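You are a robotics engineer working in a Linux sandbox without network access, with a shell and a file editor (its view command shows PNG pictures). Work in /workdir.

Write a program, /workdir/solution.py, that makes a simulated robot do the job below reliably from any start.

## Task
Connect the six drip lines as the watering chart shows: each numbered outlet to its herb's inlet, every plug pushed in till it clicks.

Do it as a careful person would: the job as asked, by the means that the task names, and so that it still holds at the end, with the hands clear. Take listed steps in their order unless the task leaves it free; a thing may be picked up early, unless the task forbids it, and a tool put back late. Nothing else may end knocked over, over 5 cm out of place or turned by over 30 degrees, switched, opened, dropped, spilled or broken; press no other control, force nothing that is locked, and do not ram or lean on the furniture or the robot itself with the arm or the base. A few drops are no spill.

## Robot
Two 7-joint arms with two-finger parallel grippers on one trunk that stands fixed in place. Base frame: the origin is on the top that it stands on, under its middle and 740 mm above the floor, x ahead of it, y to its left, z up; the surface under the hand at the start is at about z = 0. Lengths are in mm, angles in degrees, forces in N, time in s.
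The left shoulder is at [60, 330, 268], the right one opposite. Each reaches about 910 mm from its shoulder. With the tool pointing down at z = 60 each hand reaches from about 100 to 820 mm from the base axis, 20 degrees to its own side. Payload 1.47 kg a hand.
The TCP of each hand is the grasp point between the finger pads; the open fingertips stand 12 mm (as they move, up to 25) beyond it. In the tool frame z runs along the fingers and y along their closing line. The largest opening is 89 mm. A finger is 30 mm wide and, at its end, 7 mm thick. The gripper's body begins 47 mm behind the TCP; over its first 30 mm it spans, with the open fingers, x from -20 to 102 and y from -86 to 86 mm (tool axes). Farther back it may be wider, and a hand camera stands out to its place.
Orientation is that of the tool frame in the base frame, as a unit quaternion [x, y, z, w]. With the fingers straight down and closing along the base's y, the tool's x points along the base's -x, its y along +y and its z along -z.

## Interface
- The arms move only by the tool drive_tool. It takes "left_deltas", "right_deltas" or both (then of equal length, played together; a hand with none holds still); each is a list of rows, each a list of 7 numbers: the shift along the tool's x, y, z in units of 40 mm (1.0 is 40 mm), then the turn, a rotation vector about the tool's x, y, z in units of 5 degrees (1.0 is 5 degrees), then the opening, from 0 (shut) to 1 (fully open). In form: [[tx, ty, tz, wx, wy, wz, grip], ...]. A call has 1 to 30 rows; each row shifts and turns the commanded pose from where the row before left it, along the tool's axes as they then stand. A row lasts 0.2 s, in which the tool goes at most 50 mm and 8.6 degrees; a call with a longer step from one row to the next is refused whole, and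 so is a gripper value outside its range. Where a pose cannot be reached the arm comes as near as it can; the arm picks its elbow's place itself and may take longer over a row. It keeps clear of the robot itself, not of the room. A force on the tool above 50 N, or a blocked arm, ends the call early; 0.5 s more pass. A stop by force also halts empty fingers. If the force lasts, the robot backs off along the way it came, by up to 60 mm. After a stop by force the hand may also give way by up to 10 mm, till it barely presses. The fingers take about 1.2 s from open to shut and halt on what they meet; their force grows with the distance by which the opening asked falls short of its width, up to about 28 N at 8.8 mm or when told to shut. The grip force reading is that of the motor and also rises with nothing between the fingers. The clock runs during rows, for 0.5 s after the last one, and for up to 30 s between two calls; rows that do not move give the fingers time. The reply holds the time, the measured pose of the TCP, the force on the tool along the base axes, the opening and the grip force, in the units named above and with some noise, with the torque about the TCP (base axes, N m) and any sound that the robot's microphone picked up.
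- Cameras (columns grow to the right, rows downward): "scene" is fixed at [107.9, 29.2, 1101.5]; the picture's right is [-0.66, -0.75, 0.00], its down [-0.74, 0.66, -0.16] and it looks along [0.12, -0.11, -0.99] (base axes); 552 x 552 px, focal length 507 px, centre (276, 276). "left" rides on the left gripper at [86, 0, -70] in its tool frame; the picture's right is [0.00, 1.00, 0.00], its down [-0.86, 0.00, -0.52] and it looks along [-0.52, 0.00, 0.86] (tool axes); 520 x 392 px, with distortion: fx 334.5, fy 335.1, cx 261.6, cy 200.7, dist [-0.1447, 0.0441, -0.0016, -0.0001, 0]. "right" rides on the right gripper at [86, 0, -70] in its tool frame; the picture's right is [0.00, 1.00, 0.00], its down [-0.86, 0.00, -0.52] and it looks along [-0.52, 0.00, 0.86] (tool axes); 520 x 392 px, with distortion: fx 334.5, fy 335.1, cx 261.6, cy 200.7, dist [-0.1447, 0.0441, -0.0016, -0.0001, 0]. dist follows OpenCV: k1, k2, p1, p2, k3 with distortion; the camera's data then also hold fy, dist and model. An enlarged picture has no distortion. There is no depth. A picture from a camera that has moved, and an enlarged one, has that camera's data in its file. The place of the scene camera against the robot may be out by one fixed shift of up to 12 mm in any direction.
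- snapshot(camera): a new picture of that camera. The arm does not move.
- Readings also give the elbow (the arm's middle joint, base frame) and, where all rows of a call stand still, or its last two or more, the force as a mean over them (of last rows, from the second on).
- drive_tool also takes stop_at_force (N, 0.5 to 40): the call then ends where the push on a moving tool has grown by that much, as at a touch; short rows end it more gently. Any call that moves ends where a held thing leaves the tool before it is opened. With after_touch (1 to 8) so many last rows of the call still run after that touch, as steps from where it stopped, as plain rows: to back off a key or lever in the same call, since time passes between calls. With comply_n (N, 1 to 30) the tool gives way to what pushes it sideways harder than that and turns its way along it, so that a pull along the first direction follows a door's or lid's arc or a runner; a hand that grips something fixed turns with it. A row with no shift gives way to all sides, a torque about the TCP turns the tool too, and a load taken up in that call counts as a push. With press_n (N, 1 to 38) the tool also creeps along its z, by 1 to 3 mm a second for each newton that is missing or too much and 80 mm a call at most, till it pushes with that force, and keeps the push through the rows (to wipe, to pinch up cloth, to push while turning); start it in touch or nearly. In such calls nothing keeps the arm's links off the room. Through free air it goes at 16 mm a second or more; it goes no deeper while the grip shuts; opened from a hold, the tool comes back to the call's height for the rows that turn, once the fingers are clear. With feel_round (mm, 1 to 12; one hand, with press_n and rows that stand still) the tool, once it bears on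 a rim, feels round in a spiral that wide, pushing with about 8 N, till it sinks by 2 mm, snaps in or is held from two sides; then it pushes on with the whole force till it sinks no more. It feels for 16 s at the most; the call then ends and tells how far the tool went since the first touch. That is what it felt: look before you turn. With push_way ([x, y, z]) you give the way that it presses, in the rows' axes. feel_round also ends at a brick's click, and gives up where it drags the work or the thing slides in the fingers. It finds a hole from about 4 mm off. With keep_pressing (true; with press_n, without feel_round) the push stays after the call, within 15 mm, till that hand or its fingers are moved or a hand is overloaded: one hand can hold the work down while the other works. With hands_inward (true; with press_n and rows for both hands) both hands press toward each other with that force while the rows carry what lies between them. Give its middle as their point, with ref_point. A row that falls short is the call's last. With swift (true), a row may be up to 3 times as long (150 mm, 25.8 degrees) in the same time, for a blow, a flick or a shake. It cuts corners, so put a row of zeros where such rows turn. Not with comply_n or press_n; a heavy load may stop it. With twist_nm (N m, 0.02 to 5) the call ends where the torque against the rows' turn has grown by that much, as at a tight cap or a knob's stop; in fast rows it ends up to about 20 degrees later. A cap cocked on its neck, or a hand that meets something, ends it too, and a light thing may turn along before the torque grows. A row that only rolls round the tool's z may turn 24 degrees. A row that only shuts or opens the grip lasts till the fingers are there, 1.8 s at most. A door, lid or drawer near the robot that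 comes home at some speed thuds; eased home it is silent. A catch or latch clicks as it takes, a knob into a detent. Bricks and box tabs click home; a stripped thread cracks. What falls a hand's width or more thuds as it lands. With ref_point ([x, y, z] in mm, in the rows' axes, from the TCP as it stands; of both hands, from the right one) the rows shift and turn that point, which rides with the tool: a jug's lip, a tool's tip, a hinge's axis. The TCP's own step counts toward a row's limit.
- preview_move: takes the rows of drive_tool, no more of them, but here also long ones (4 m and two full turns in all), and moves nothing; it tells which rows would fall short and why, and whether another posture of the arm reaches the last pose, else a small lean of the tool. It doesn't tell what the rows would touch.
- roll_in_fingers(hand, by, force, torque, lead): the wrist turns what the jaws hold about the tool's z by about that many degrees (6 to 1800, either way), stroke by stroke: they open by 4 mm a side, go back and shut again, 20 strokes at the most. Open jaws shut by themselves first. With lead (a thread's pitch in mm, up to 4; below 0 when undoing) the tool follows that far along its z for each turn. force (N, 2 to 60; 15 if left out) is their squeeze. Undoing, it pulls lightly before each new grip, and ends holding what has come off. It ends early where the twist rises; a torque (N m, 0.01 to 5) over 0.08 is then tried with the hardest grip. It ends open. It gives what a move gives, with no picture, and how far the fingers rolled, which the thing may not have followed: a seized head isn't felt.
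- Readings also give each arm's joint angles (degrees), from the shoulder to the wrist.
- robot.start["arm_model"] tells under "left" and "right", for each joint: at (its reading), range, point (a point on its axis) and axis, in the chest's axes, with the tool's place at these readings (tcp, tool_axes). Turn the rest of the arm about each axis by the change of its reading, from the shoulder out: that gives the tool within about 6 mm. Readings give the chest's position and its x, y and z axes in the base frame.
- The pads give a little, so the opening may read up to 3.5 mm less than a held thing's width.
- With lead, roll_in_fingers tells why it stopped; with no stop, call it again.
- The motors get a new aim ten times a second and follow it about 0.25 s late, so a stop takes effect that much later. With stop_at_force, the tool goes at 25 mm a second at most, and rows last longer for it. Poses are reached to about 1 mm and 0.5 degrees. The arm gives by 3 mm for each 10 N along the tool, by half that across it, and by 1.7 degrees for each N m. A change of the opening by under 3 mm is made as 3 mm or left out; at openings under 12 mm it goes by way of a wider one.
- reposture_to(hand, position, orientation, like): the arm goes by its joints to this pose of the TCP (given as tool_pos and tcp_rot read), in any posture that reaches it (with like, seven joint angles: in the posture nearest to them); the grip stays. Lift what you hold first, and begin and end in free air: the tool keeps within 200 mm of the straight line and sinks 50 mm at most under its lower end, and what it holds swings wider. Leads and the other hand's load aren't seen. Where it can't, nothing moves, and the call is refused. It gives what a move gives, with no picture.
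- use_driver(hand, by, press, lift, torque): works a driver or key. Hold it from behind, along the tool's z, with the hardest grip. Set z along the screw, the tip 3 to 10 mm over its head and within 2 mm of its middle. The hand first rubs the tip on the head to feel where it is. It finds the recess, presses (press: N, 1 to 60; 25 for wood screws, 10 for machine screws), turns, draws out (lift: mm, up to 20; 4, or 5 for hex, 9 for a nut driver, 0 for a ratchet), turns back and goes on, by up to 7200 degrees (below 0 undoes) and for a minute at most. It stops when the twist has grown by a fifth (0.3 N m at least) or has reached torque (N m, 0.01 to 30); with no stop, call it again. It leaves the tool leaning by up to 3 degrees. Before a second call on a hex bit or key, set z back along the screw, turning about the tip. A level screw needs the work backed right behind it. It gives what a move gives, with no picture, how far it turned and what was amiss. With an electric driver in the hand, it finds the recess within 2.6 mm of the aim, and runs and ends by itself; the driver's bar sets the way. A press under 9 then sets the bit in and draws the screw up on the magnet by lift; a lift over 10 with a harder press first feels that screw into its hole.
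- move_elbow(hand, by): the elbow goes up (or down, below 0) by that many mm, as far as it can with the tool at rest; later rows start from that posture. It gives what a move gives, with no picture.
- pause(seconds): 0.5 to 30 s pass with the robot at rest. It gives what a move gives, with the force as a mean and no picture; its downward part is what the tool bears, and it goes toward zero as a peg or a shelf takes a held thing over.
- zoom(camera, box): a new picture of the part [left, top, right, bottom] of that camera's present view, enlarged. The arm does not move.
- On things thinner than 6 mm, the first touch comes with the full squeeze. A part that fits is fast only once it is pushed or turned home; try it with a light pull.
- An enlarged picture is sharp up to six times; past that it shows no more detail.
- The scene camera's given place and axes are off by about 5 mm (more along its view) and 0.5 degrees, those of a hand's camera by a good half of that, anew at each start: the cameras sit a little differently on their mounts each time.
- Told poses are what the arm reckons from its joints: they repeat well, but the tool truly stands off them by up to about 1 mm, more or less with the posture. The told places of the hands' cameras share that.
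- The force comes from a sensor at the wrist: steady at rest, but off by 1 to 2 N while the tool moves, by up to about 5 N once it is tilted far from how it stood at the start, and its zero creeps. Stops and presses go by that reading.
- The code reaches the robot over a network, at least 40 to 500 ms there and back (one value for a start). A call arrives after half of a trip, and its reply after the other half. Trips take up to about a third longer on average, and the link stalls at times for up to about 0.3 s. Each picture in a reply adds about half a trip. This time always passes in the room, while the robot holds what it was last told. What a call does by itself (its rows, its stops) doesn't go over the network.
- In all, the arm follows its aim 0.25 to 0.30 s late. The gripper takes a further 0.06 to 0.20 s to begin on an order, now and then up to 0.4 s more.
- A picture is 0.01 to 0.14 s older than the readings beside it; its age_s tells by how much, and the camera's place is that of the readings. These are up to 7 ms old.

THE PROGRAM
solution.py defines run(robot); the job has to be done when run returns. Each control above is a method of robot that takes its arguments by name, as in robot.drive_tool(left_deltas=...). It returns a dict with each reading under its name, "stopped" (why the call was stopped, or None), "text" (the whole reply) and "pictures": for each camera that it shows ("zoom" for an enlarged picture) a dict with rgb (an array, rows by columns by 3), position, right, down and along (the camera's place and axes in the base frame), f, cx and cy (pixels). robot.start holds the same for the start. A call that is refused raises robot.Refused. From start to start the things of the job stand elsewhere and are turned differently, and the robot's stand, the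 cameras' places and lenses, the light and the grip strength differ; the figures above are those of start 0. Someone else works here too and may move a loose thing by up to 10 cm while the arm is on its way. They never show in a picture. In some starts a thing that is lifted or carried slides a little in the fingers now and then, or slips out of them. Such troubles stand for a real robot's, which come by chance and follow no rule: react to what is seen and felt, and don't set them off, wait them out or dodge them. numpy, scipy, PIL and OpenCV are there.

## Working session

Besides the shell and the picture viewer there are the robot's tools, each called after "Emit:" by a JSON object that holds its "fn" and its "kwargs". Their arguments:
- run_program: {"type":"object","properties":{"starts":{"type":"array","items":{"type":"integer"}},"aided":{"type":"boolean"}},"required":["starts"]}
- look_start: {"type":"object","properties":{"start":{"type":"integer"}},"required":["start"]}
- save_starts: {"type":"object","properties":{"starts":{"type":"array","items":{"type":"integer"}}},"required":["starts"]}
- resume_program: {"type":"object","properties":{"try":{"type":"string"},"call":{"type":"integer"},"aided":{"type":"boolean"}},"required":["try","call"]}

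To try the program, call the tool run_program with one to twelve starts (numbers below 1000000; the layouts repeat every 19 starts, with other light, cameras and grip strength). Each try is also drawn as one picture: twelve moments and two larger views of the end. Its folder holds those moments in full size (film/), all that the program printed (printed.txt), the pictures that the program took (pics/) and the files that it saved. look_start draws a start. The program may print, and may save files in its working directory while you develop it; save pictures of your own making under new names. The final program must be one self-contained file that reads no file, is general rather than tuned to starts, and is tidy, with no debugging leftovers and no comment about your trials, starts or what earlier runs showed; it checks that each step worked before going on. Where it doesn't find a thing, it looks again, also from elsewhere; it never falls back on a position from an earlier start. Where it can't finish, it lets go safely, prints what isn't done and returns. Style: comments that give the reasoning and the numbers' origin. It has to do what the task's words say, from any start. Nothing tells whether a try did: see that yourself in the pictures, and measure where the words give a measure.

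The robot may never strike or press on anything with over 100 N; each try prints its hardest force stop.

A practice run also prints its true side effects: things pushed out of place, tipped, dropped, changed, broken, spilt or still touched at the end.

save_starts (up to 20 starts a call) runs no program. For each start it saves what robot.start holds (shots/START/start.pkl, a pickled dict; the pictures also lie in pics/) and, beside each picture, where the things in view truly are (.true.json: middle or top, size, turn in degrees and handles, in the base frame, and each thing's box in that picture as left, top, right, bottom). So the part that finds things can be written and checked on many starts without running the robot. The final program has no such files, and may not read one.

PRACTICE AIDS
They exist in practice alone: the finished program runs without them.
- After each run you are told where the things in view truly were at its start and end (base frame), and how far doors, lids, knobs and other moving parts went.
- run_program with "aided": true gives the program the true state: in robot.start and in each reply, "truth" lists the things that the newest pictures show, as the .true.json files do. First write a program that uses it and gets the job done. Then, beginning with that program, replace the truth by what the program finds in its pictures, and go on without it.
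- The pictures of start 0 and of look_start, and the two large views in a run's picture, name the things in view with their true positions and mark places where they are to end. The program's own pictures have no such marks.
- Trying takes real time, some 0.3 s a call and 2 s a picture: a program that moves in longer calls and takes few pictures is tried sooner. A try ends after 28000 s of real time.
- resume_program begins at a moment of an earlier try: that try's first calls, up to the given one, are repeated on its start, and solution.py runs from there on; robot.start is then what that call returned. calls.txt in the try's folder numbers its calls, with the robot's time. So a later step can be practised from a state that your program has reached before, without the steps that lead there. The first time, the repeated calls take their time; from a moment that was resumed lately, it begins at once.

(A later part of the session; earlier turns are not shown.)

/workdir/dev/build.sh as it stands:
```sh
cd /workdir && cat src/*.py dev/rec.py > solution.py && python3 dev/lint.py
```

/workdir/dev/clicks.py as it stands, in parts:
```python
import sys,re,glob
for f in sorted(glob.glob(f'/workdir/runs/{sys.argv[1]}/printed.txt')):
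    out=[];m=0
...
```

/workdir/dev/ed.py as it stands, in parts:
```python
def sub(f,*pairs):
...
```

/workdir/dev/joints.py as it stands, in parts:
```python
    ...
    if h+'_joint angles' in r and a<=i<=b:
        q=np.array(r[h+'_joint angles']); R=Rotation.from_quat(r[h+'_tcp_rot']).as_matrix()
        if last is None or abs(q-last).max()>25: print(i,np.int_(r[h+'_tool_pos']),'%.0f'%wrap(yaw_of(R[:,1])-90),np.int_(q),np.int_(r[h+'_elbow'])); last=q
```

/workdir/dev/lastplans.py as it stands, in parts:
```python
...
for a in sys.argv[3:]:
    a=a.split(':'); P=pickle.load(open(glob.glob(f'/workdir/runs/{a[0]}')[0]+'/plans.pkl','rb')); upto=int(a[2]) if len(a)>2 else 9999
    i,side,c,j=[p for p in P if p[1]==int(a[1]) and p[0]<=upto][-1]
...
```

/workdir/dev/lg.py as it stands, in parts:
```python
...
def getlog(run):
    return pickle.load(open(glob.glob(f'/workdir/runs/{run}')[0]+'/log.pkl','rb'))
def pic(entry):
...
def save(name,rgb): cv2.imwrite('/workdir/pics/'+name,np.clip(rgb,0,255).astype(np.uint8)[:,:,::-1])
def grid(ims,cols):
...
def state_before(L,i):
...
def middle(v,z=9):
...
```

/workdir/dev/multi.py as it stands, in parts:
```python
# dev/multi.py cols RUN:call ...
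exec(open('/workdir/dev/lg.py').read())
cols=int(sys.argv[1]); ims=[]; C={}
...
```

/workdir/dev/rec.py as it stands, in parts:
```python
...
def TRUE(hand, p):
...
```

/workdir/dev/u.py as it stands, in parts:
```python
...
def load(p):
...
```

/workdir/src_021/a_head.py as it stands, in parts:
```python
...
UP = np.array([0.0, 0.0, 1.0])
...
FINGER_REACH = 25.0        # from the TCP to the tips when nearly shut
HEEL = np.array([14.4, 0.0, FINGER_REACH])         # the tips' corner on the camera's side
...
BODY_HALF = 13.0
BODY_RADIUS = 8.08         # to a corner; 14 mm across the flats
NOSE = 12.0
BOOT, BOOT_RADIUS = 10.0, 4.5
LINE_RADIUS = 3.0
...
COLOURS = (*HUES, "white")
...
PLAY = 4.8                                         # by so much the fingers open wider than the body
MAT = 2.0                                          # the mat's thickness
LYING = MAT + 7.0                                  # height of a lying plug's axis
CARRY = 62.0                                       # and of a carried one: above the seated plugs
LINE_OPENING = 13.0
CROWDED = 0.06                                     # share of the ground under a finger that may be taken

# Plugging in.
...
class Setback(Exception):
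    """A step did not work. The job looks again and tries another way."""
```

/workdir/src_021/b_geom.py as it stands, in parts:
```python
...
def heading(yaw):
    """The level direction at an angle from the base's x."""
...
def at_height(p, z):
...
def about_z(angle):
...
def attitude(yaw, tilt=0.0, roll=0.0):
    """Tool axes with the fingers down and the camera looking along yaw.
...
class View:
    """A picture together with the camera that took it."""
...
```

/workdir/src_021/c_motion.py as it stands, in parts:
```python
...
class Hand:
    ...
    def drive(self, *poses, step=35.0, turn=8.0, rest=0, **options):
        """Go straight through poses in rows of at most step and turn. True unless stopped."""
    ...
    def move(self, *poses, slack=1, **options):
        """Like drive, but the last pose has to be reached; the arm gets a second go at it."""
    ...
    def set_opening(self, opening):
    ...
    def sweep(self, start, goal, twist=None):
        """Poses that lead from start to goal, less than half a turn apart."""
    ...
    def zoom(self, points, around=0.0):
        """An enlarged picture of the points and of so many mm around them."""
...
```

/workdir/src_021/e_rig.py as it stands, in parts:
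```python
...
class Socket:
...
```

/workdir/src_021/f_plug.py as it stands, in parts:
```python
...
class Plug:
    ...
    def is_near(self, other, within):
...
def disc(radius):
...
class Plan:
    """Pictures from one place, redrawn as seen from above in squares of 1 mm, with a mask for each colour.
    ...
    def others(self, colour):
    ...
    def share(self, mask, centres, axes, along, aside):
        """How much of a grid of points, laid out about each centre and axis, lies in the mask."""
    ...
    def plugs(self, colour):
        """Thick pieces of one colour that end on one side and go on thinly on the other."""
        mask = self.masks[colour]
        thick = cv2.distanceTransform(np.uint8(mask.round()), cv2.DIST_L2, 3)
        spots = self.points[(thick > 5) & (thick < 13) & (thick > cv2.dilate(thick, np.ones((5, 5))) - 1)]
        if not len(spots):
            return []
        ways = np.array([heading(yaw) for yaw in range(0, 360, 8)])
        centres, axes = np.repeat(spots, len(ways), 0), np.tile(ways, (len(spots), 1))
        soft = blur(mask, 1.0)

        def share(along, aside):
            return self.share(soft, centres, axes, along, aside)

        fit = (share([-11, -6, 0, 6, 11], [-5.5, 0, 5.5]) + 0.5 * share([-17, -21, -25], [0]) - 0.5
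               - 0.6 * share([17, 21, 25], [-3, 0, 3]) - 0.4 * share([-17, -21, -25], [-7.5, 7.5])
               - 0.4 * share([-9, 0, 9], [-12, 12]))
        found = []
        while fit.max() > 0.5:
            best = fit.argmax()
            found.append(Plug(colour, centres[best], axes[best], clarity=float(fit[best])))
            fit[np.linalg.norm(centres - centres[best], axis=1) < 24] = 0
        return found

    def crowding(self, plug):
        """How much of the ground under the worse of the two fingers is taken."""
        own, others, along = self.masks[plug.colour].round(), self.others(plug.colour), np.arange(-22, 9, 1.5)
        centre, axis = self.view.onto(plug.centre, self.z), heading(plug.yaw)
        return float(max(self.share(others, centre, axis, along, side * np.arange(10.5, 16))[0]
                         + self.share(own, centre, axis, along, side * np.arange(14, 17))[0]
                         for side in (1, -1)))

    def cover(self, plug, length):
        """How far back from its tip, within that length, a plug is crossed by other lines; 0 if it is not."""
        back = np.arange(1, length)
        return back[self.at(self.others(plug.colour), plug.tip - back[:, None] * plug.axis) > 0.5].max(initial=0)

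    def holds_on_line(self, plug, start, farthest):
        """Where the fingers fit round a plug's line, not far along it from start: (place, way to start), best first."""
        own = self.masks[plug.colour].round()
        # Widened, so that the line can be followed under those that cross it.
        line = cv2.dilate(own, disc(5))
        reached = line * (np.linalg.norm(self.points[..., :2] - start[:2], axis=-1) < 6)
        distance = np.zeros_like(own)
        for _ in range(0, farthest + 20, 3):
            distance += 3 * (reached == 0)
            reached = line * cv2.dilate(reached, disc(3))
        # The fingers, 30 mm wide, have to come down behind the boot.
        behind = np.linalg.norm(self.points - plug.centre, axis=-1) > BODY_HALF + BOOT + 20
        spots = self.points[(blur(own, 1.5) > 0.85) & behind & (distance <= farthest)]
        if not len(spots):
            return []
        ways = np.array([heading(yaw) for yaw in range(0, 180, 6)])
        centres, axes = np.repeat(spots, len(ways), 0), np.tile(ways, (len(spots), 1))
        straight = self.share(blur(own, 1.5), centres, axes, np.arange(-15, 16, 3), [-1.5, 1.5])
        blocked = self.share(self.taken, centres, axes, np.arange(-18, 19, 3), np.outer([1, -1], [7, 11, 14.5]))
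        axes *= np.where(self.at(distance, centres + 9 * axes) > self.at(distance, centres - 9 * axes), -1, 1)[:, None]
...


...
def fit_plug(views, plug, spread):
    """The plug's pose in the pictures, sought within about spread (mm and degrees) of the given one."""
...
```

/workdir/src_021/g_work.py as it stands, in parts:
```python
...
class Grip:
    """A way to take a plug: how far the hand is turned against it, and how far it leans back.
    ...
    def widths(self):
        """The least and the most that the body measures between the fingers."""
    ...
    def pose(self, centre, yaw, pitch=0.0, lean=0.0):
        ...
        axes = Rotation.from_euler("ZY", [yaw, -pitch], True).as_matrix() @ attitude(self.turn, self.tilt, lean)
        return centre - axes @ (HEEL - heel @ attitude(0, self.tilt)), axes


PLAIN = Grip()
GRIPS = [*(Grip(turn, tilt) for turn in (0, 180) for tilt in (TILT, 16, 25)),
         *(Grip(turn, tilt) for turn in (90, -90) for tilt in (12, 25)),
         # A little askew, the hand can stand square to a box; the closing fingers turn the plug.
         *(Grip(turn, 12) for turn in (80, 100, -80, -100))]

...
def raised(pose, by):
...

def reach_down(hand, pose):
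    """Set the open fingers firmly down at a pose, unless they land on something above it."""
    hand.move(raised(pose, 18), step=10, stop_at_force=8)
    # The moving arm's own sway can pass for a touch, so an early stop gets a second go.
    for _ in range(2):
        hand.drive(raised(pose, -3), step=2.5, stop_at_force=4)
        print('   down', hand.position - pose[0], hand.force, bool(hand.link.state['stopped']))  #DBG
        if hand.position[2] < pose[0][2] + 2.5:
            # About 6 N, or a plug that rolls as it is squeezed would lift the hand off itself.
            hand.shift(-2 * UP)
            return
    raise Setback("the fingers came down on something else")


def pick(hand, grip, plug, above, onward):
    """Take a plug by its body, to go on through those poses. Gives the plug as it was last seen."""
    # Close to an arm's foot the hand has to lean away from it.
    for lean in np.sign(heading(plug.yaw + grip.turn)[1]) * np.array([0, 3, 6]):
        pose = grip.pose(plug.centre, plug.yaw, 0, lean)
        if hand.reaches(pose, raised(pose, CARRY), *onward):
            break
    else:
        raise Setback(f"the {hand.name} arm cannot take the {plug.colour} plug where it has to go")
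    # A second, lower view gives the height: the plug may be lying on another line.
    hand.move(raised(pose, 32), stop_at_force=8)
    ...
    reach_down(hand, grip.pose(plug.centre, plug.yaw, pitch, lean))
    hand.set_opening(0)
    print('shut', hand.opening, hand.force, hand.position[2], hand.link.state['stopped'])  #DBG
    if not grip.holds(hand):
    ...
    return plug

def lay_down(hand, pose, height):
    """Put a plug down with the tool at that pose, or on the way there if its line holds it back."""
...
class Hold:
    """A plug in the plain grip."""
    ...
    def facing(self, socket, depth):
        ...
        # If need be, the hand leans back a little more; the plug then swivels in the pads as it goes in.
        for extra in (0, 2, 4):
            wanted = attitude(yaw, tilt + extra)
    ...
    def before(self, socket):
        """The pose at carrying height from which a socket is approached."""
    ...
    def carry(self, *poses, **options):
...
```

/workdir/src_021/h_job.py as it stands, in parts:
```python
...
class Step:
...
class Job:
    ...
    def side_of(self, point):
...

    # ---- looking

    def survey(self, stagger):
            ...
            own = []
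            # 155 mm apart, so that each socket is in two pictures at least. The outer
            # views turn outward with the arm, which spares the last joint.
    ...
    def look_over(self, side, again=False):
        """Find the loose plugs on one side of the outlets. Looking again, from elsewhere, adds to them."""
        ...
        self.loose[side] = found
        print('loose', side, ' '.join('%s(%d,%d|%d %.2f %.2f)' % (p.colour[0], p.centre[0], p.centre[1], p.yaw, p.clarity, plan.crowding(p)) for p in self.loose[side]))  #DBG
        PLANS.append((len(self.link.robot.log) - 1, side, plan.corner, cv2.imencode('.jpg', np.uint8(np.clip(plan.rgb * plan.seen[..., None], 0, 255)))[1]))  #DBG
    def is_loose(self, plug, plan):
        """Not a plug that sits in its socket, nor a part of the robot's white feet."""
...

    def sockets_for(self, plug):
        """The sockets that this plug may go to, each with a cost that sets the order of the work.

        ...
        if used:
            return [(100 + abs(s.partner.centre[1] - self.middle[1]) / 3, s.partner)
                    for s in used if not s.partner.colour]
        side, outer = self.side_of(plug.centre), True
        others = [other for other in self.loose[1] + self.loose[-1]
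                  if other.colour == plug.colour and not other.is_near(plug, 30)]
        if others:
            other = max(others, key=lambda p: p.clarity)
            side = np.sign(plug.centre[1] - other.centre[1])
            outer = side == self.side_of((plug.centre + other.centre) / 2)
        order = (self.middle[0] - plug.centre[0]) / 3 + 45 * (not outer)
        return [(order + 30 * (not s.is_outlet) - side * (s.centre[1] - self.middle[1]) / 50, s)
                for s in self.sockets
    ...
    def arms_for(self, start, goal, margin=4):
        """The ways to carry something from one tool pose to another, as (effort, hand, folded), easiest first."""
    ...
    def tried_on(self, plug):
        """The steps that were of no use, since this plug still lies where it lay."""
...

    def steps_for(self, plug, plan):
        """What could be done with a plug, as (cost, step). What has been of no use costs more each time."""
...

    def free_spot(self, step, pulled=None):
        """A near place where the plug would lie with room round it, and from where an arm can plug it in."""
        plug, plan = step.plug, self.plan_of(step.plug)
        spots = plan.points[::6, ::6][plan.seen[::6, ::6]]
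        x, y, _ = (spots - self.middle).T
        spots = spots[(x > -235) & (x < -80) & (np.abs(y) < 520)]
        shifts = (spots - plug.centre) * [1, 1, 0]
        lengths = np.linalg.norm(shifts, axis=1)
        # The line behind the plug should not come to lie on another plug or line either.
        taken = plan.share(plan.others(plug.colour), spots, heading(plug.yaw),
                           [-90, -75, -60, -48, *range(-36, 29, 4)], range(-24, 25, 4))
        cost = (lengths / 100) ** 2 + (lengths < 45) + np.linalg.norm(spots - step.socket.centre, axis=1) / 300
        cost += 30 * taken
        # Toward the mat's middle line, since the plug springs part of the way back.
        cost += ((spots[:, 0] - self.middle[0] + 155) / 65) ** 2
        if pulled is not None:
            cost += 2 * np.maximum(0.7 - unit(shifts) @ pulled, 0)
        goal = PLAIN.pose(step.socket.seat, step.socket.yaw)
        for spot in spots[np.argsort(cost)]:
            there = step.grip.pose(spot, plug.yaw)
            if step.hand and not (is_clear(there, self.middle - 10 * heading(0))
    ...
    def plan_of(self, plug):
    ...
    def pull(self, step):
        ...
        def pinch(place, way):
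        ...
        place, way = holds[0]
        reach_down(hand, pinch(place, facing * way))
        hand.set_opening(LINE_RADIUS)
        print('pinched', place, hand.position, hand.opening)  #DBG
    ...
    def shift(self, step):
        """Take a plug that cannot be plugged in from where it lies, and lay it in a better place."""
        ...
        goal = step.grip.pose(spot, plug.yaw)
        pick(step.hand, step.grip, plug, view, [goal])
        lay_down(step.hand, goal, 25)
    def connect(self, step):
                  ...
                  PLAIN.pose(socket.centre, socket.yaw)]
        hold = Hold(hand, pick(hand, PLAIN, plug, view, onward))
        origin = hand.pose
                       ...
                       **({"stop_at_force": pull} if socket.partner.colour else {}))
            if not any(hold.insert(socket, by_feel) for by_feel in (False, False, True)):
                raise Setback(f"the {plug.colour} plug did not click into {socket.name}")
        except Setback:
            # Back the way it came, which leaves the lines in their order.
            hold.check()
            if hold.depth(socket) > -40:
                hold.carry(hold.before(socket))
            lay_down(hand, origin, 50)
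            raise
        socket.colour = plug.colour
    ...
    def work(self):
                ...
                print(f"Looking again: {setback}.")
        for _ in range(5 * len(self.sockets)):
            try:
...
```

View /workdir/pics/a.png

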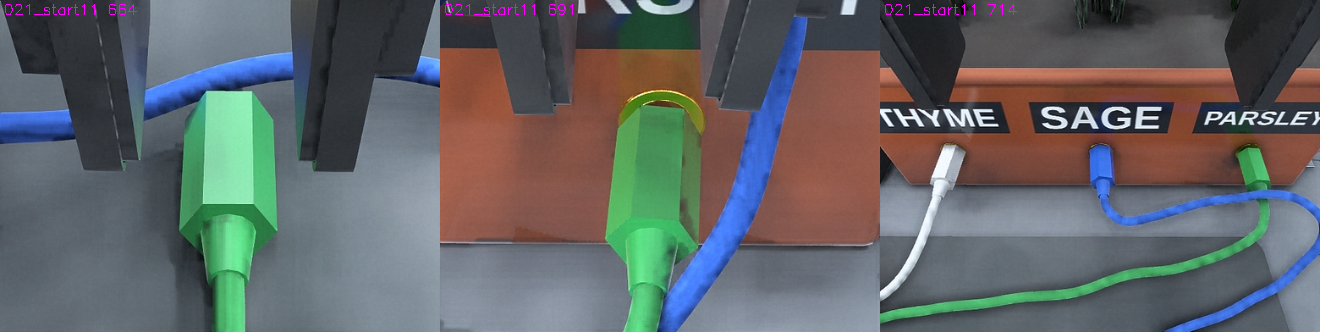

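```bash
cd /workdir && cat > dev/states.py <<'EOF'
# dev/states.py glob nseated cols scale : both sides, first plans after n plugs were seated
import pickle,sys,glob,cv2,re,numpy as np
n=int(sys.argv[2]); cols=int(sys.argv[3]); S=float(sys.argv[4]); ims=[]
for d in sorted(glob.glob('/workdir/runs/'+sys.argv[1])):
    P=pickle.load(open(d+'/plans.pkl','rb'))
    c=[int(m) for m in re.findall(r'\[(\d+)\] clicked True',open(d+'/printed.txt').read())]
    at=c[min(n,len(c))-1] if n else 0; row=[]
    for side in (1,-1):
        Q=[p for p in P if p[1]==side]; i,_,_,j=([p for p in Q if p[0]>=at] or Q[-1:])[0]
        im=np.ascontiguousarray(np.transpose(cv2.imdecode(j,1),(1,0,2))[::-1,::-1,::-1][20:370,:620]); im=im[:,50:590] if side>0 else im[:,30:570]
        im=cv2.resize(im,None,fx=S,fy=S,interpolation=cv2.INTER_AREA)
        cv2.putText(im,f'{d.split("/")[-1]} {i}',(3,im.shape[0]-5),0,0.4,(255,0,255),1); row.append(im)
    ims.append(np.hstack(row))
while len(ims)%cols: ims.append(ims[0]*0)
cv2.imwrite('/workdir/pics/a.png',np.vstack([np.hstack(ims[i:i+cols]) for i in range(0,len(ims),cols)]))
EOF
python3 dev/states.py '021*' 6 3 0.58
```

```text
(no output)
```

View /workdir/pics/a.png

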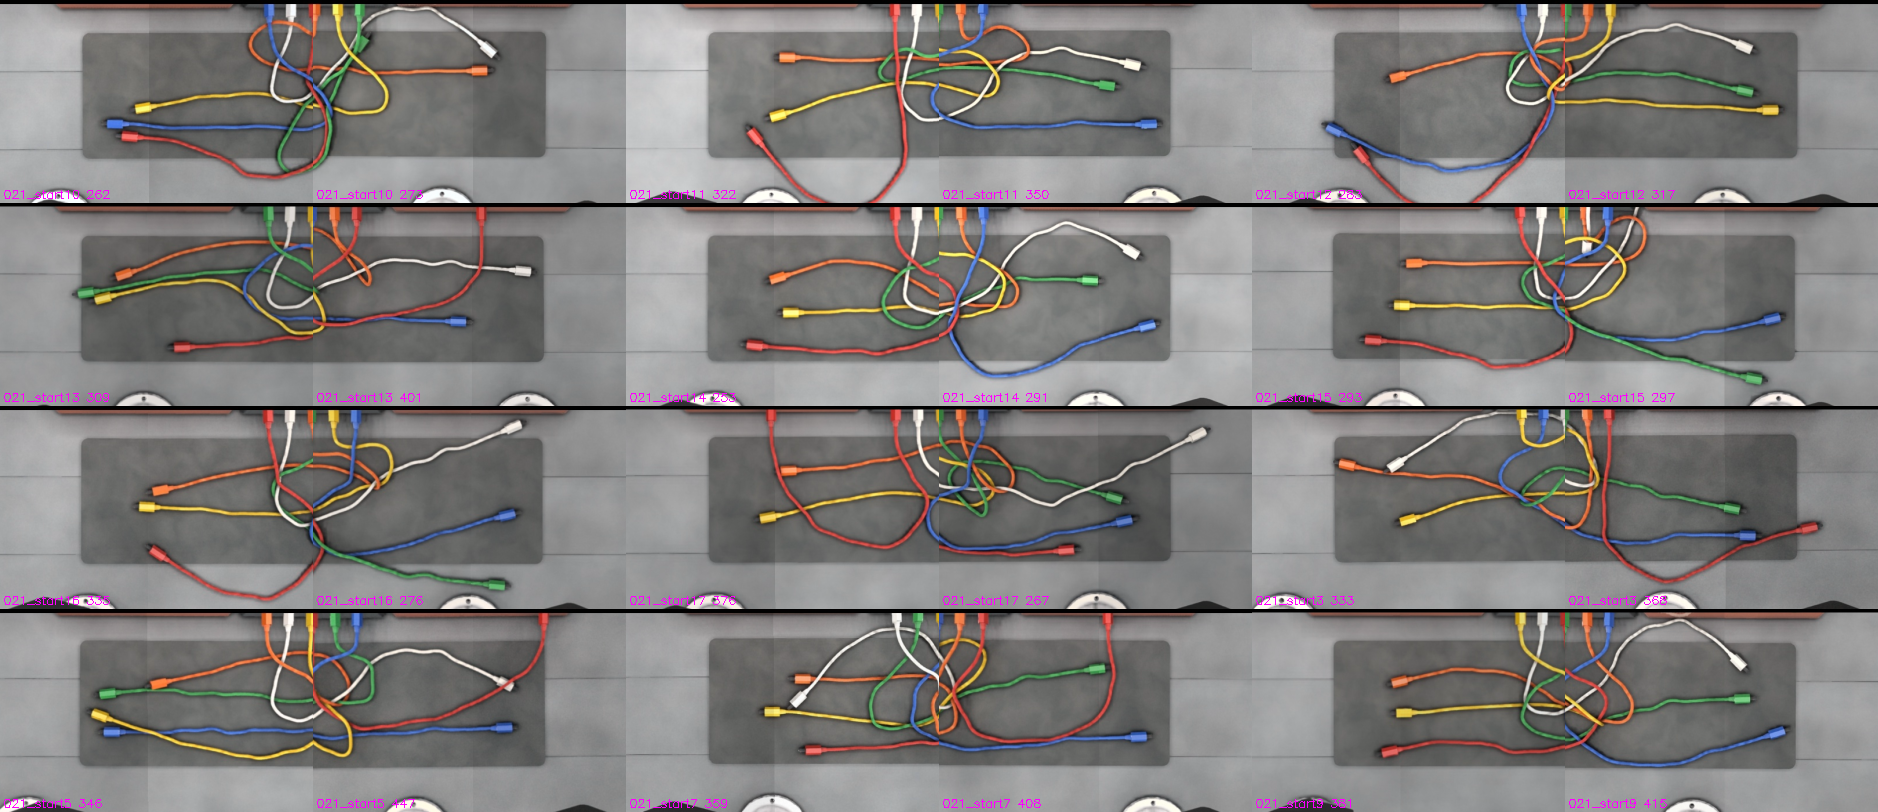

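```bash
cd /workdir && cat > /tmp/e.py <<'EOF'
exec(open('/workdir/dev/ed.py').read())
sub('a_head.py',
'''CROWDED = 0.06                                     # share of the ground under a finger that may be taken
''','''TANGLE = 180.0             # up to so far to each side of the outlets, the lines that are plugged in lie in loops
''')
sub('f_plug.py',
'''        mask = self.masks[colour]
        thick =''','''        # Where another line parts this colour it may be hiding it, which counts for a good half.
        closed = cv2.morphologyEx(self.masks[colour], cv2.MORPH_CLOSE, disc(8))
        mask = np.maximum(self.masks[colour], 0.6 * closed * cv2.dilate(self.others(colour), disc(2)))
        thick =''',
('    def crowding(self, plug):','    def cover(self'),
'''    def obstacle(self, soles, plug, plugs):
        """How tall the thing is that the fingers' soles would land on beside one of the plugs; 0 if there is none."""
        heights = 2 * LINE_RADIUS * (self.at(self.taken, soles) > 0.7)
        for other in plugs:
            along, aside, _ = ((soles - other.centre) @ about_z(other.yaw)).T
            body = (np.abs(along + 2) < BODY_HALF + 5) & (np.abs(aside) < BODY_RADIUS + 4)
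            # The dark nose is in no mask.
            nose = (np.abs(along - BODY_HALF - NOSE / 2) < NOSE / 2) & (np.abs(aside) < 2.5)
            heights[nose | body & (self.at(self.masks[other.colour], soles) > 0.7)] = 14 * (other is not plug)
        return np.percentile(heights * (MAT + heights > soles[:, 2]), 97)

''',
('    def holds_on_line(self','        # The fingers, 30 mm wide'),
'''    def follow(self, colour, start, farthest, gap=10):
        """How far along its line from start each square of a colour is, over gaps where other lines cross it.

        Infinite off the line and beyond farthest.
        """
        own = self.masks[colour].round()
        line = cv2.dilate(own, disc(gap // 2))
        reached = line * (np.linalg.norm(self.points[..., :2] - start[:2], axis=-1) < 6)
        distance = np.zeros_like(own)
        for _ in range(0, farthest, 3):
            distance += 3 * (reached == 0)
            reached = line * cv2.dilate(reached, disc(3))
        return np.where(own * reached > 0, distance, np.inf)

    def end_of(self, distance):
        """The last point of a line as it was followed."""
        found = np.isfinite(distance)
        return self.points.reshape(-1, 3)[np.where(found, distance, -1).argmax()]

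    def burden(self, plug, plugs):
        """The one of the plugs whose loose end lies across this plug's line, and would be scooped up with it."""
        bare = self.follow(plug.colour, plug.centre, 210, gap=2)
        if not ((bare > 200) & np.isfinite(bare)).any():
            crossing = np.linalg.norm(self.points - self.end_of(bare), axis=-1) < 8
            for other in plugs:
                if other.colour != plug.colour and self.follow(other.colour, other.centre, 180)[crossing].min() < 180:
                    return other
        return None

    def holds_on_line(self, plug, start, farthest):
        """Where the fingers fit round a plug's line, not far along it from start: (place, way to start), best first."""
        own, distance = self.masks[plug.colour].round(), self.follow(plug.colour, start, farthest + 20)
        # Spread a little to the sides, so that it can be read next to the line too.
        distance = ndimage.minimum_filter(np.minimum(distance, farthest + 20), 9)
''')
sub('g_work.py',
'''        return centre - axes @ (HEEL - heel @ attitude(0, self.tilt)), axes
''','''        return centre - axes @ (HEEL - heel @ attitude(0, self.tilt)), axes

    def soles(self, plug):
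        """Points all over the ends of the open fingers as they stand at a plug."""
        position, axes = self.pose(plug.centre, plug.yaw)
        aside = np.outer([1, -1], (self.widths[1] + PLAY) / 2 + np.arange(1, 7)).ravel()
        return position + np.array(list(itertools.product(range(-14, 15, 2), aside, [FINGER_REACH]))) @ axes.T
''',
('def reach_down(','def pick('),
'''def reach_down(hand, pose):
    """Set the open fingers firmly down at a pose. False if they first had to roll a line out of their way."""
    hand.move(raised(pose, 18), step=10, stop_at_force=8)
    # The moving arm's own sway can pass for a touch, so an early stop gets a second go.
    for _ in range(2):
        hand.drive(raised(pose, -3), step=2.5, stop_at_force=4)
        print('   down', hand.position - pose[0], hand.force, bool(hand.link.state['stopped']))  #DBG
        early = hand.position[2] - pose[0][2]
        if early < 2.5:
            break
    if early > 12:
        raise Setback("the fingers came down on a plug")
    # About 6 N, or a plug that rolls as it is squeezed would lift the hand off itself.
    hand.shift(-2 * UP)
    if early >= 2.5:
        opening = hand.asked
        hand.set_opening(opening + 28)
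        hand.shift(20 * UP)
        hand.asked = opening
    return early < 2.5


''',
('    # A second, lower view gives the height','    hand.set_opening(0)\n'),
'''    for _ in range(1 if grip.by_ends else 3):
        # A second, lower view gives the height: the plug may be lying on another line.
        hand.move(raised(pose, 32), stop_at_force=8)
        plug = fit_plug([*views, hand.zoom(plug.centre, 28)], plug, [2, 2, 3 if views else 0.7, 3, 5, 12])
        print('pick', plug.centre, 'yaw %.1f pitch %.1f roll %.1f clarity %.2f lean %d' % (plug.yaw, plug.pitch, plug.roll, plug.clarity, lean), hand.joints, TRUE(hand, plug))  #DBG
        if plug.clarity < 1.6:
            raise Setback(f"the {plug.colour} plug does not show clearly")
        pose = grip.pose(plug.centre, plug.yaw, np.clip(plug.pitch, -20 if grip == PLAIN else -8, 8), lean)
        if reach_down(hand, pose):
            break
        views = []                 # the plug may have been stirred since
    else:
        raise Setback(f"the fingers find no room at the {plug.colour} plug")
''',
'def pick(hand, grip, plug, above, onward):','def pick(hand, grip, plug, views, onward):',
'        for extra in (0, 2, 4):','        for extra in range(0, 11, 2):')
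sub('h_job.py',
''' %.2f %.2f)' % (p.colour[0], p.centre[0], p.centre[1], p.yaw, p.clarity, plan.crowding(p))''',''' %.2f %d)' % (p.colour[0], p.centre[0], p.centre[1], p.yaw, p.clarity, plan.obstacle(PLAIN.soles(p), p, found))''',
'''            return [(100 + abs(s.partner.centre[1] - self.middle[1]) / 3, s.partner)
                    for s in used if not s.partner.colour]
''','''            return [(180 + self.off_middle(s.partner.centre) / 2, s.partner) for s in used if not s.partner.colour]
''',
'''        others = [other for other in self.loose[1] + self.loose[-1]
                  if other.colour == plug.colour and not other.is_near(plug, 30)]
        if others:
            other = max(others, key=lambda p: p.clarity)
''','''        other = max(self.namesakes(plug), key=lambda p: p.clarity, default=None)
        if other:
''',
'''        order = (self.middle[0] - plug.centre[0]) / 3 + 45 * (not outer)
        return [(order + 30 * (not s.is_outlet) -''','''        order = (self.middle[0] - plug.centre[0]) / 1.5 + 50 * (not outer)
        return [(order + 90 * (not s.is_outlet) -''',
'''    # ---- looking
''','''    def off_middle(self, point):
        return abs(point[1] - self.middle[1])

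    # ---- looking
''',
'''    def sockets_for(self, plug):
''','''    def namesakes(self, plug):
        return [other for other in self.loose[1] + self.loose[-1]
                if other.colour == plug.colour and not other.is_near(plug, 30)]

    def sockets_for(self, plug):
''',
('    def steps_for(self','    def free_spot('),
'''    def steps_for(self, plug, socket, side):
        """What could be done with a plug, as (cost, step). What has been of no use costs more each time."""
        plan, tried = self.plans[side], self.tried_on(plug)
        covered = plan.cover(plug, NOSE + 2 * BODY_HALF + BOOT) > NOSE + 3
        options = [(22, Step(plug, socket, "pull"))]
        for action, grip in [("connect", PLAIN), *(("shift", grip) for grip in GRIPS)]:
            start, goal = grip.pose(plug.centre, plug.yaw), PLAIN.pose(socket.seat, socket.yaw)
            # A line under a finger can be rolled away, a plug cannot.
            obstacle = plan.obstacle(grip.soles(plug), plug, self.loose[side])
            cost = 25 * covered + np.interp(obstacle, [0, 2 * LINE_RADIUS, 14], [0, 5, 35])
            if action == "shift":
                goal, cost = start, cost + 12 + grip.tilt / 9 + 2 * (grip.turn % 90 != 0)
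            options += [(cost + effort / 10, Step(plug, socket, action, grip, hand, folded))
                        for effort, hand, folded in self.arms_for(start, goal, -2 if grip.by_ends else 4)]
        # A line has two plugs: one that is less clear than two others is hardly real.
        clearer = (sum(other.clarity > plug.clarity for other in self.namesakes(plug))
                   + sum(s.colour == plug.colour for s in self.sockets))
        doubt = 300 * max(0.7 - plug.clarity, 0) + 400 * (clearer >= 2) + 3 * len(tried) ** 2
        for cost, step in options:
            alike = [old for old in tried if (old.action, old.grip.by_ends) == (step.action, step.grip.by_ends)]
            same = [old for old in alike if old.grip.turn == step.grip.turn]
            same += [old for old in same if (old.grip, old.hand, old.folded) == (step.grip, step.hand, step.folded)]
            yield cost + doubt + 10 * len(alike) + 3 * len(same), step

    def steps_to_clear(self, plug, side):
        """What could be done ahead of its turn with a plug that is in the way, as (cost, step)."""
        moved = sum(step.plug.colour == plug.colour and step.action != "connect" for step in self.tried)
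        for _, socket in sorted(self.sockets_for(plug), key=lambda option: option[0])[:1]:
            for cost, step in self.steps_for(plug, socket, side):
                # A line to an outer inlet would lie across the ends that have yet to be carried inward.
                if step.action != "connect" or self.off_middle(socket.centre) < TANGLE + 40:
                    yield cost + 5 * moved ** 2, step

    def best_step(self):
        options = []
        for side, plugs in self.loose.items():
            for plug in plugs:
                burden = self.plans[side].burden(plug, plugs)
                if burden: print('   burden', burden.colour, 'on', plug.colour, side)  #DBG
                for order, socket in self.sockets_for(plug):
                    options += [(order + 45 * bool(burden) + cost, step)
                                for cost, step in self.steps_for(plug, socket, side)]
                    if burden:
                        options += [(order + cost, step) for cost, step in self.steps_to_clear(burden, side)]
                # A plug that has got among the loops is fetched out before more lines bury it.
                if self.off_middle(plug.centre) < TANGLE:
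                    options += self.steps_to_clear(plug, side)
        return min(options, key=lambda option: option[0])[1] if options else None

    def choose(self):
        """The best next step, by a fresh look at both sides, and by a second one while a plug is missing."""
        first = self.side_of(self.tried[-1].plug.centre) if self.tried else 1
        for again in (False, True):
            for side in (-first, first) if again else (first, -first):
                self.look_over(side, again)
            known = [socket.colour for socket in self.sockets]
            known += [plug.colour for plug in self.loose[1] + self.loose[-1] if plug.clarity > 0.65]
            if all(known.count(colour) >= 2 for colour in COLOURS):
                break
        return self.best_step()

''',
('    def free_spot(','        # Toward the mat'),
'''    def free_spot(self, step, pulled=None):
        """A near place where the plug would lie with room round it, and from where an arm can plug it in."""
        plug = step.plug
        side = self.side_of(plug.centre if step.socket.is_outlet else step.socket.centre)
        plan, own_plan = self.plans[side], self.plan_of(plug)
        spots = plan.points[::6, ::6][plan.seen[::6, ::6]]
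        x, y, _ = (spots - self.middle).T
        spots = spots[(x > -235) & (x < -80) & (np.abs(y) > TANGLE + 40) & (np.abs(y) < 480)]
        shifts = (spots - plug.centre) * [1, 1, 0]
        lengths = np.linalg.norm(shifts, axis=1)
        cost = (lengths / 100) ** 2 + (lengths < 35) + np.linalg.norm(spots - step.socket.centre, axis=1) / 300
        cost += 30 * plan.share(plan.others(plug.colour), spots, heading(plug.yaw), range(-44, 33, 4), range(-28, 29, 4))
        # The line will run about straight from a point well behind the plug. It should neither
        # cross the other loose ends nor be bowed, since then it springs back.
        root = own_plan.end_of(own_plan.follow(plug.colour, plug.centre, 240))
        line = root + (spots - root)[:, None] * np.linspace(0.15, 1, 80)[:, None]
        for colour in {other.colour for other in self.loose[side]} - {plug.colour}:
            cost += 2.5 * plan.at(plan.masks[colour].round(), line).max(1)
        cost += np.maximum(np.linalg.norm(plug.centre - root) - np.linalg.norm(spots - root, axis=1), 0) / 50
''',
'pick(step.hand, step.grip, plug, view, [goal])','pick(step.hand, step.grip, plug, [view], [goal])',
('        hold = Hold(hand, pick(','            if not any(hold.insert'),
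'''        hold = Hold(hand, pick(hand, PLAIN, plug, [view], onward))
        origin = hand.pose
        # A line that is plugged in at its other end is not tugged: 5 N may pull a plug out. But where
        # it drags through other lines, each new try may pull a little harder.
        tries = sum(old.action == "connect" and old.socket is socket for old in self.tried)
        pull = (2 if socket.partner.colour else 5) + min(2 * tries, 10)
        try:
            # Backward first, or the nose may lift a line that hangs before it.
            hold.carry(raised(origin, 3), (origin[0] - 15 * heading(plug.yaw) + 8 * UP, origin[1]),
                       raised(origin, CARRY - hold.plug.centre[2]))
            hold.carry(*hand.sweep(hand.pose, hold.before(socket)), stop_at_force=pull)
''',
'''            lay_down(hand, origin, 50)
''','''            lay_down(hand, origin if plug.centre[2] < LYING + 4 else PLAIN.pose(self.free_spot(step), plug.yaw), 50)
''',
'''            # Back the way it came, which leaves the lines in their order.
''','''            # Back the way it came, which leaves the lines in their order; but not up onto another line.
''',
'range(5 * len(self.sockets))','range(6 * len(self.sockets))')
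EOF
python3 /tmp/e.py && sh dev/build.sh; sed -n '/^class Socket/,/^def /p' src/e_rig.py | head -40
```

```text
undefined set() set()
unused set()
long [1392] lines 1564
class Socket:
    centre: np.ndarray
    axis: np.ndarray = None        # the way a plug goes in
    name: str = ""
    is_outlet: bool = False
    partner: "Socket" = None       # the socket that the chart joins it to
    colour: str = None             # of the plug that is in it

    @property
    def yaw(self):
        return yaw_of(self.axis)

    @property
    def seat(self):
        """The middle of a plug's body when it is home."""
        return self.centre - BODY_HALF * self.axis


def ring_response(rgb):
```

```bash
cd /workdir && cat > /tmp/e.py <<'EOF'
exec(open('/workdir/dev/ed.py').read())
sub('h_job.py',
'''        reach_down(hand, pinch(place, facing * way))
''','''        if not any(reach_down(hand, pinch(place, facing * way)) for _ in range(2)):
            raise Setback(f"the fingers find no room at the {plug.colour} line")
''',
'''        cost += 30 * plan.share(plan.others(plug.colour), spots, heading(plug.yaw), range(-44, 33, 4), range(-28, 29, 4))
''','''        cost += 30 * plan.share(plan.others(plug.colour), spots, plug.axis, range(-44, 33, 4), range(-28, 29, 4))
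''')
EOF
python3 /tmp/e.py && sh dev/build.sh; cat > dev/replay.py <<'EOF'
# offline: rebuild the job's state at each STEP of a run. usage: for job,line,i in replay(run): ...
exec(open('/workdir/dev/lg.py').read())
import re, builtins
PLANS=[]
def nums(s): return np.array([float(v) for v in s.split()])
class Fake:
    Refused=Exception
    def __init__(s,L): s.L=L; s.start=L[0][2]; s.log=[0]
    def snapshot(s,camera):
        p=dict(s.L[0][2]['pictures'][camera]); p['rgb']=cv2.imdecode(p['rgb'],1); return {'pictures':{camera:p}}
def replay(run):
    L=getlog(run); T=open(glob.glob(f'/workdir/runs/{run}')[0]+'/printed.txt').read().split('\n')
    job=Job(Fake(L)); mounts=[]; S={}; P={}
    for l in T:
        if m:=re.match(r'\[\d+\] mount \[(.*)\]',l): mounts.append(nums(m[1]))
        if m:=re.match(r'\[\d+\] (\w+let \d from the left) \[(.*)\] (\S+) (.*)',l):
            S[m[1]]=Socket(nums(m[2]),heading(float(m[3])),m[1],m[1][0]=='o'); P[m[1]]=m[4]
    for k in S: S[k].partner=S[P[k]]
    job.sockets=list(S.values()); job.middle=np.mean([s.centre for s in job.sockets if s.is_outlet],0)
    for n,l in enumerate(T):
        if m:=re.match(r'\[(\d+)\] loose (-?1)',l):
            i,side=int(m[1]),int(m[2]); name='left' if side>0 else 'right'
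            R=Rotation.from_quat(state_before(L,i)[name+'_tcp_rot']).as_matrix()
            views=[View(pic(L[j]),R@mounts[-1 if side>0 else -2]) for j in (i-1,i)]
            c=at_height(job.middle+[-160,side*280,0],LYING)
            plan=job.plans[side]=Plan(views,c-[190,310,0],c+[190,310,0],LYING,job.middle[0])
            job.loose[side]=[p for col in COLOURS for p in plan.plugs(col) if job.is_loose(p,plan)]
            yield 'look',job,i,side,l
        if m:=re.match(r'\[\d+\] seated\? (.* left) (\w+)',l): S[m[1]].colour=m[2]
        if m:=re.match(r'\[(\d+)\] STEP',l): yield 'step',job,int(m[1]),T[n:],l
def short(p): return '%s(%d,%d|%d %.2f)'%(p.colour[0],p.centre[0],p.centre[1],p.yaw,p.clarity)
EOF
cat > /tmp/t.py <<'EOF'
exec(open('/workdir/dev/replay.py').read())
run=sys.argv[1]; seen=set(); out=[]; obs=[]
for kind,job,i,a,l in replay(run):
    if kind=='look':
        old=[(m[0],int(m[1]),int(m[2])) for m in re.findall(r'(\w)\((\d+),(-?\d+)\|',l)]
        for p in job.loose[a]:
            key=(p.colour,int(p.centre[0]//25),int(p.centre[1]//25))
            if not any(c==p.colour[0] and np.hypot(x-p.centre[0],y-p.centre[1])<12 for c,x,y in old) and key not in seen:
                seen.add(key); out.append(f'{i}:NEW {short(p)}')
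            b=job.plans[a].burden(p,job.loose[a])
            if b and (p.colour,b.colour,a) not in seen: seen.add((p.colour,b.colour,a)); out.append(f'{a}:{i}:{b.colour}>{p.colour}')
    else:
        m=re.match(r'.* (connect|shift) (\w+) \[(.*?)\].*\) (\S+) (\S+)',l)
        if not m: continue
        c=nums(m[3]); side=job.side_of(c); P=[p for p in job.loose[side] if p.colour==m[2] and np.linalg.norm(p.centre-c)<12]
        ds=[]
        for t in a[1:]:
            if 'STEP' in t: break
            if k:=re.match(r'.*down \[(.*?)\]',t): ds.append(nums(k[1])[2])
        if P and ds:
            g=Grip(int(m[4]),float(m[5])); o=job.plans[side].obstacle(g.soles(P[0]),P[0],job.loose[side])
            if o>0 or ds[-1]>2.5: obs.append('%d%s:%d/%.0f'%(i,'e' if g.by_ends else '',o,ds[-1]))
print(run,' '.join(out),'\n    pred/actual',' '.join(obs))
EOF
nproc; ls -d runs/021_* | xargs -n1 basename | xargs -P 6 -n1 python3 /tmp/t.py
```

```text
undefined set() set()
unused set()
long [] lines 1565
2
021_start14 463:NEW g(318,-315|-87 0.78) 
    pred/actual 
021_start12 -1:32:blue>orange -1:32:blue>green 152:NEW o(350,-113|-160 0.53) -1:152:green>orange -1:152:orange>green -1:152:orange>blue 254:NEW o(302,-34|-120 0.53) 254:NEW o(357,0|136 0.51) 283:NEW o(349,-6|168 0.54) 
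    pred/actual 126:14/4 194:0/5
021_start13 -1:99:orange>green 401:NEW o(365,-15|64 0.54) 
    pred/actual 62:14/2 130:14/15 432:14/14 445e:14/7 501:14/14 527:14/16 540:6/4 571:0/6
021_start11 -1:112:orange>white 
    pred/actual 64:14/13 225:0/3 512:6/5 530:6/9 627:6/6
021_start10 -1:129:green>red -1:129:green>yellow -1:129:green>blue -1:160:green>orange -1:160:orange>green -1:226:yellow>orange 226:NEW y(328,-206|-144 0.52) 
    pred/actual 195:14/14 348:6/9 361:3/10 374e:0/3 389e:0/4 432:6/9 462:14/12 475e:14/8 496:6/12
021_start15 -1:32:green>red -1:32:white>orange -1:32:green>yellow -1:32:green>blue 488:NEW w(375,1|168 0.54) 499:NEW w(376,-1|160 0.54) 
    pred/actual 
021_start16 -1:32:green>red -1:32:green>blue -1:108:green>yellow 
    pred/actual 63:14/5 108:14/-0
021_start17 1:184:blue>yellow 
    pred/actual 
021_start3 1:62:orange>green -1:128:blue>red 1:163:orange>yellow 222:NEW y(307,-129|-72 0.54) 
    pred/actual 62e:14/8 75e:14/7 88e:14/1 114:0/4 273:14/13 368:6/1 475:6/6
021_start9 415:NEW y(282,-126|64 0.69) 433:NEW y(282,-125|64 0.67) 
    pred/actual 125:8/15 140:14/11 310:14/14 341:6/1 577:6/2
021_start5 1:164:yellow>red 1:164:yellow>blue 1:260:orange>green 307:NEW o(360,-102|-87 0.50) 346:NEW o(366,-96|56 0.55) 447:NEW o(286,-187|-127 0.58) 447:NEW o(309,-160|48 0.50) 447:NEW w(321,-492|-120 0.80) 
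    pred/actual 64:14/15 77:14/14 118:14/15 164:6/5 226:6/6 376:6/5 560:6/-3
021_start7 -1:136:green>red -1:136:green>yellow -1:136:red>blue -1:162:green>blue -1:190:green>white 1:209:white>orange -1:265:white>green 1:359:orange>white 408:NEW o(297,15|8 0.60) 1:471:white>yellow 664:NEW o(323,45|144 0.52) 
    pred/actual 61:14/4 76:0/5 136:0/6 149:0/5 265:6/-0 442:6/6 471:6/5 500:0/5 513:0/5 586:6/4 599:6/4 707:6/1
```

```bash
cd /workdir && cat > dev/whatif.py <<'EOF'
# dev/whatif.py cols RUN:call,call ... : what the present planner would do at those STEPs
exec(open('/workdir/dev/replay.py').read())
import time
ims=[]; _p=print
for a in sys.argv[2:]:
    run,calls=a.split(':'); calls=sorted(map(int,calls.split(',')))
    for kind,job,i,_,l in replay(run):
        if kind=='step' and calls and i>=calls[0]:
            calls.pop(0); print=lambda *a:None; t=time.time(); s=job.best_step(); print=_p
            plan=job.plan_of(s.plug); im=np.ascontiguousarray(plan.rgb*plan.seen[...,None],np.float32); px=lambda q: tuple(int(v) for v in q[:2]-plan.corner)
            cv2.circle(im,px(s.plug.centre),24,(255,0,255),1); spot=None
            if s.action!='connect':
                try: spot=job.free_spot(s); cv2.arrowedLine(im,px(s.plug.centre),px(spot),(0,255,255),1)
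                except Setback as e: spot=e
            im=np.ascontiguousarray(np.transpose(im,(1,0,2))[::-1,::-1][15:365,:600])
            cv2.putText(im,f'{run} {i} {s.action} {s.plug.colour} {s.socket.name[:8]} {s.grip.turn} {s.folded}',(3,345),0,0.55,(255,0,255),1); ims.append(im)
            print(run,i,s.action,short(s.plug),spot,'%.1fs'%(time.time()-t))
            if not calls: break
save('a.png',grid(ims,int(sys.argv[1])))
EOF
python3 dev/whatif.py 3 021_start15:32,63,125 021_start10:129,160 021_start12:63,152 021_start16:63,108 021_start5:64,164 021_start3:62
```

```text
021_start15 32 connect w(367,373|88 0.95) None 2.6s
021_start15 63 connect o(360,-311|-87 0.99) None 2.1s
021_start15 125 shift w(355,22|144 0.96) [ 299. -185.    9.] 1.8s
021_start10 129 connect y(274,-469|-87 0.99) None 1.6s
021_start10 160 connect r(204,-450|-87 0.98) None 1.5s
021_start12 63 connect b(346,-281|-48 0.99) None 1.9s
021_start12 152 connect y(269,-377|-87 0.99) None 1.7s
021_start16 63 pull o(331,-405|-87 0.99) [ 319. -464.    9.] 1.9s
021_start16 108 pull o(331,-405|-87 0.99) [ 331. -464.    9.] 2.2s
021_start5 64 shift o(343,-502|-87 0.99) [ 306. -552.    9.] 1.8s
021_start5 164 shift o(343,-503|-87 0.99) [ 306. -504.    9.] 1.4s
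021_start3 62 shift w(373,185|88 0.97) [353.  82.   9.] 2.3s
```

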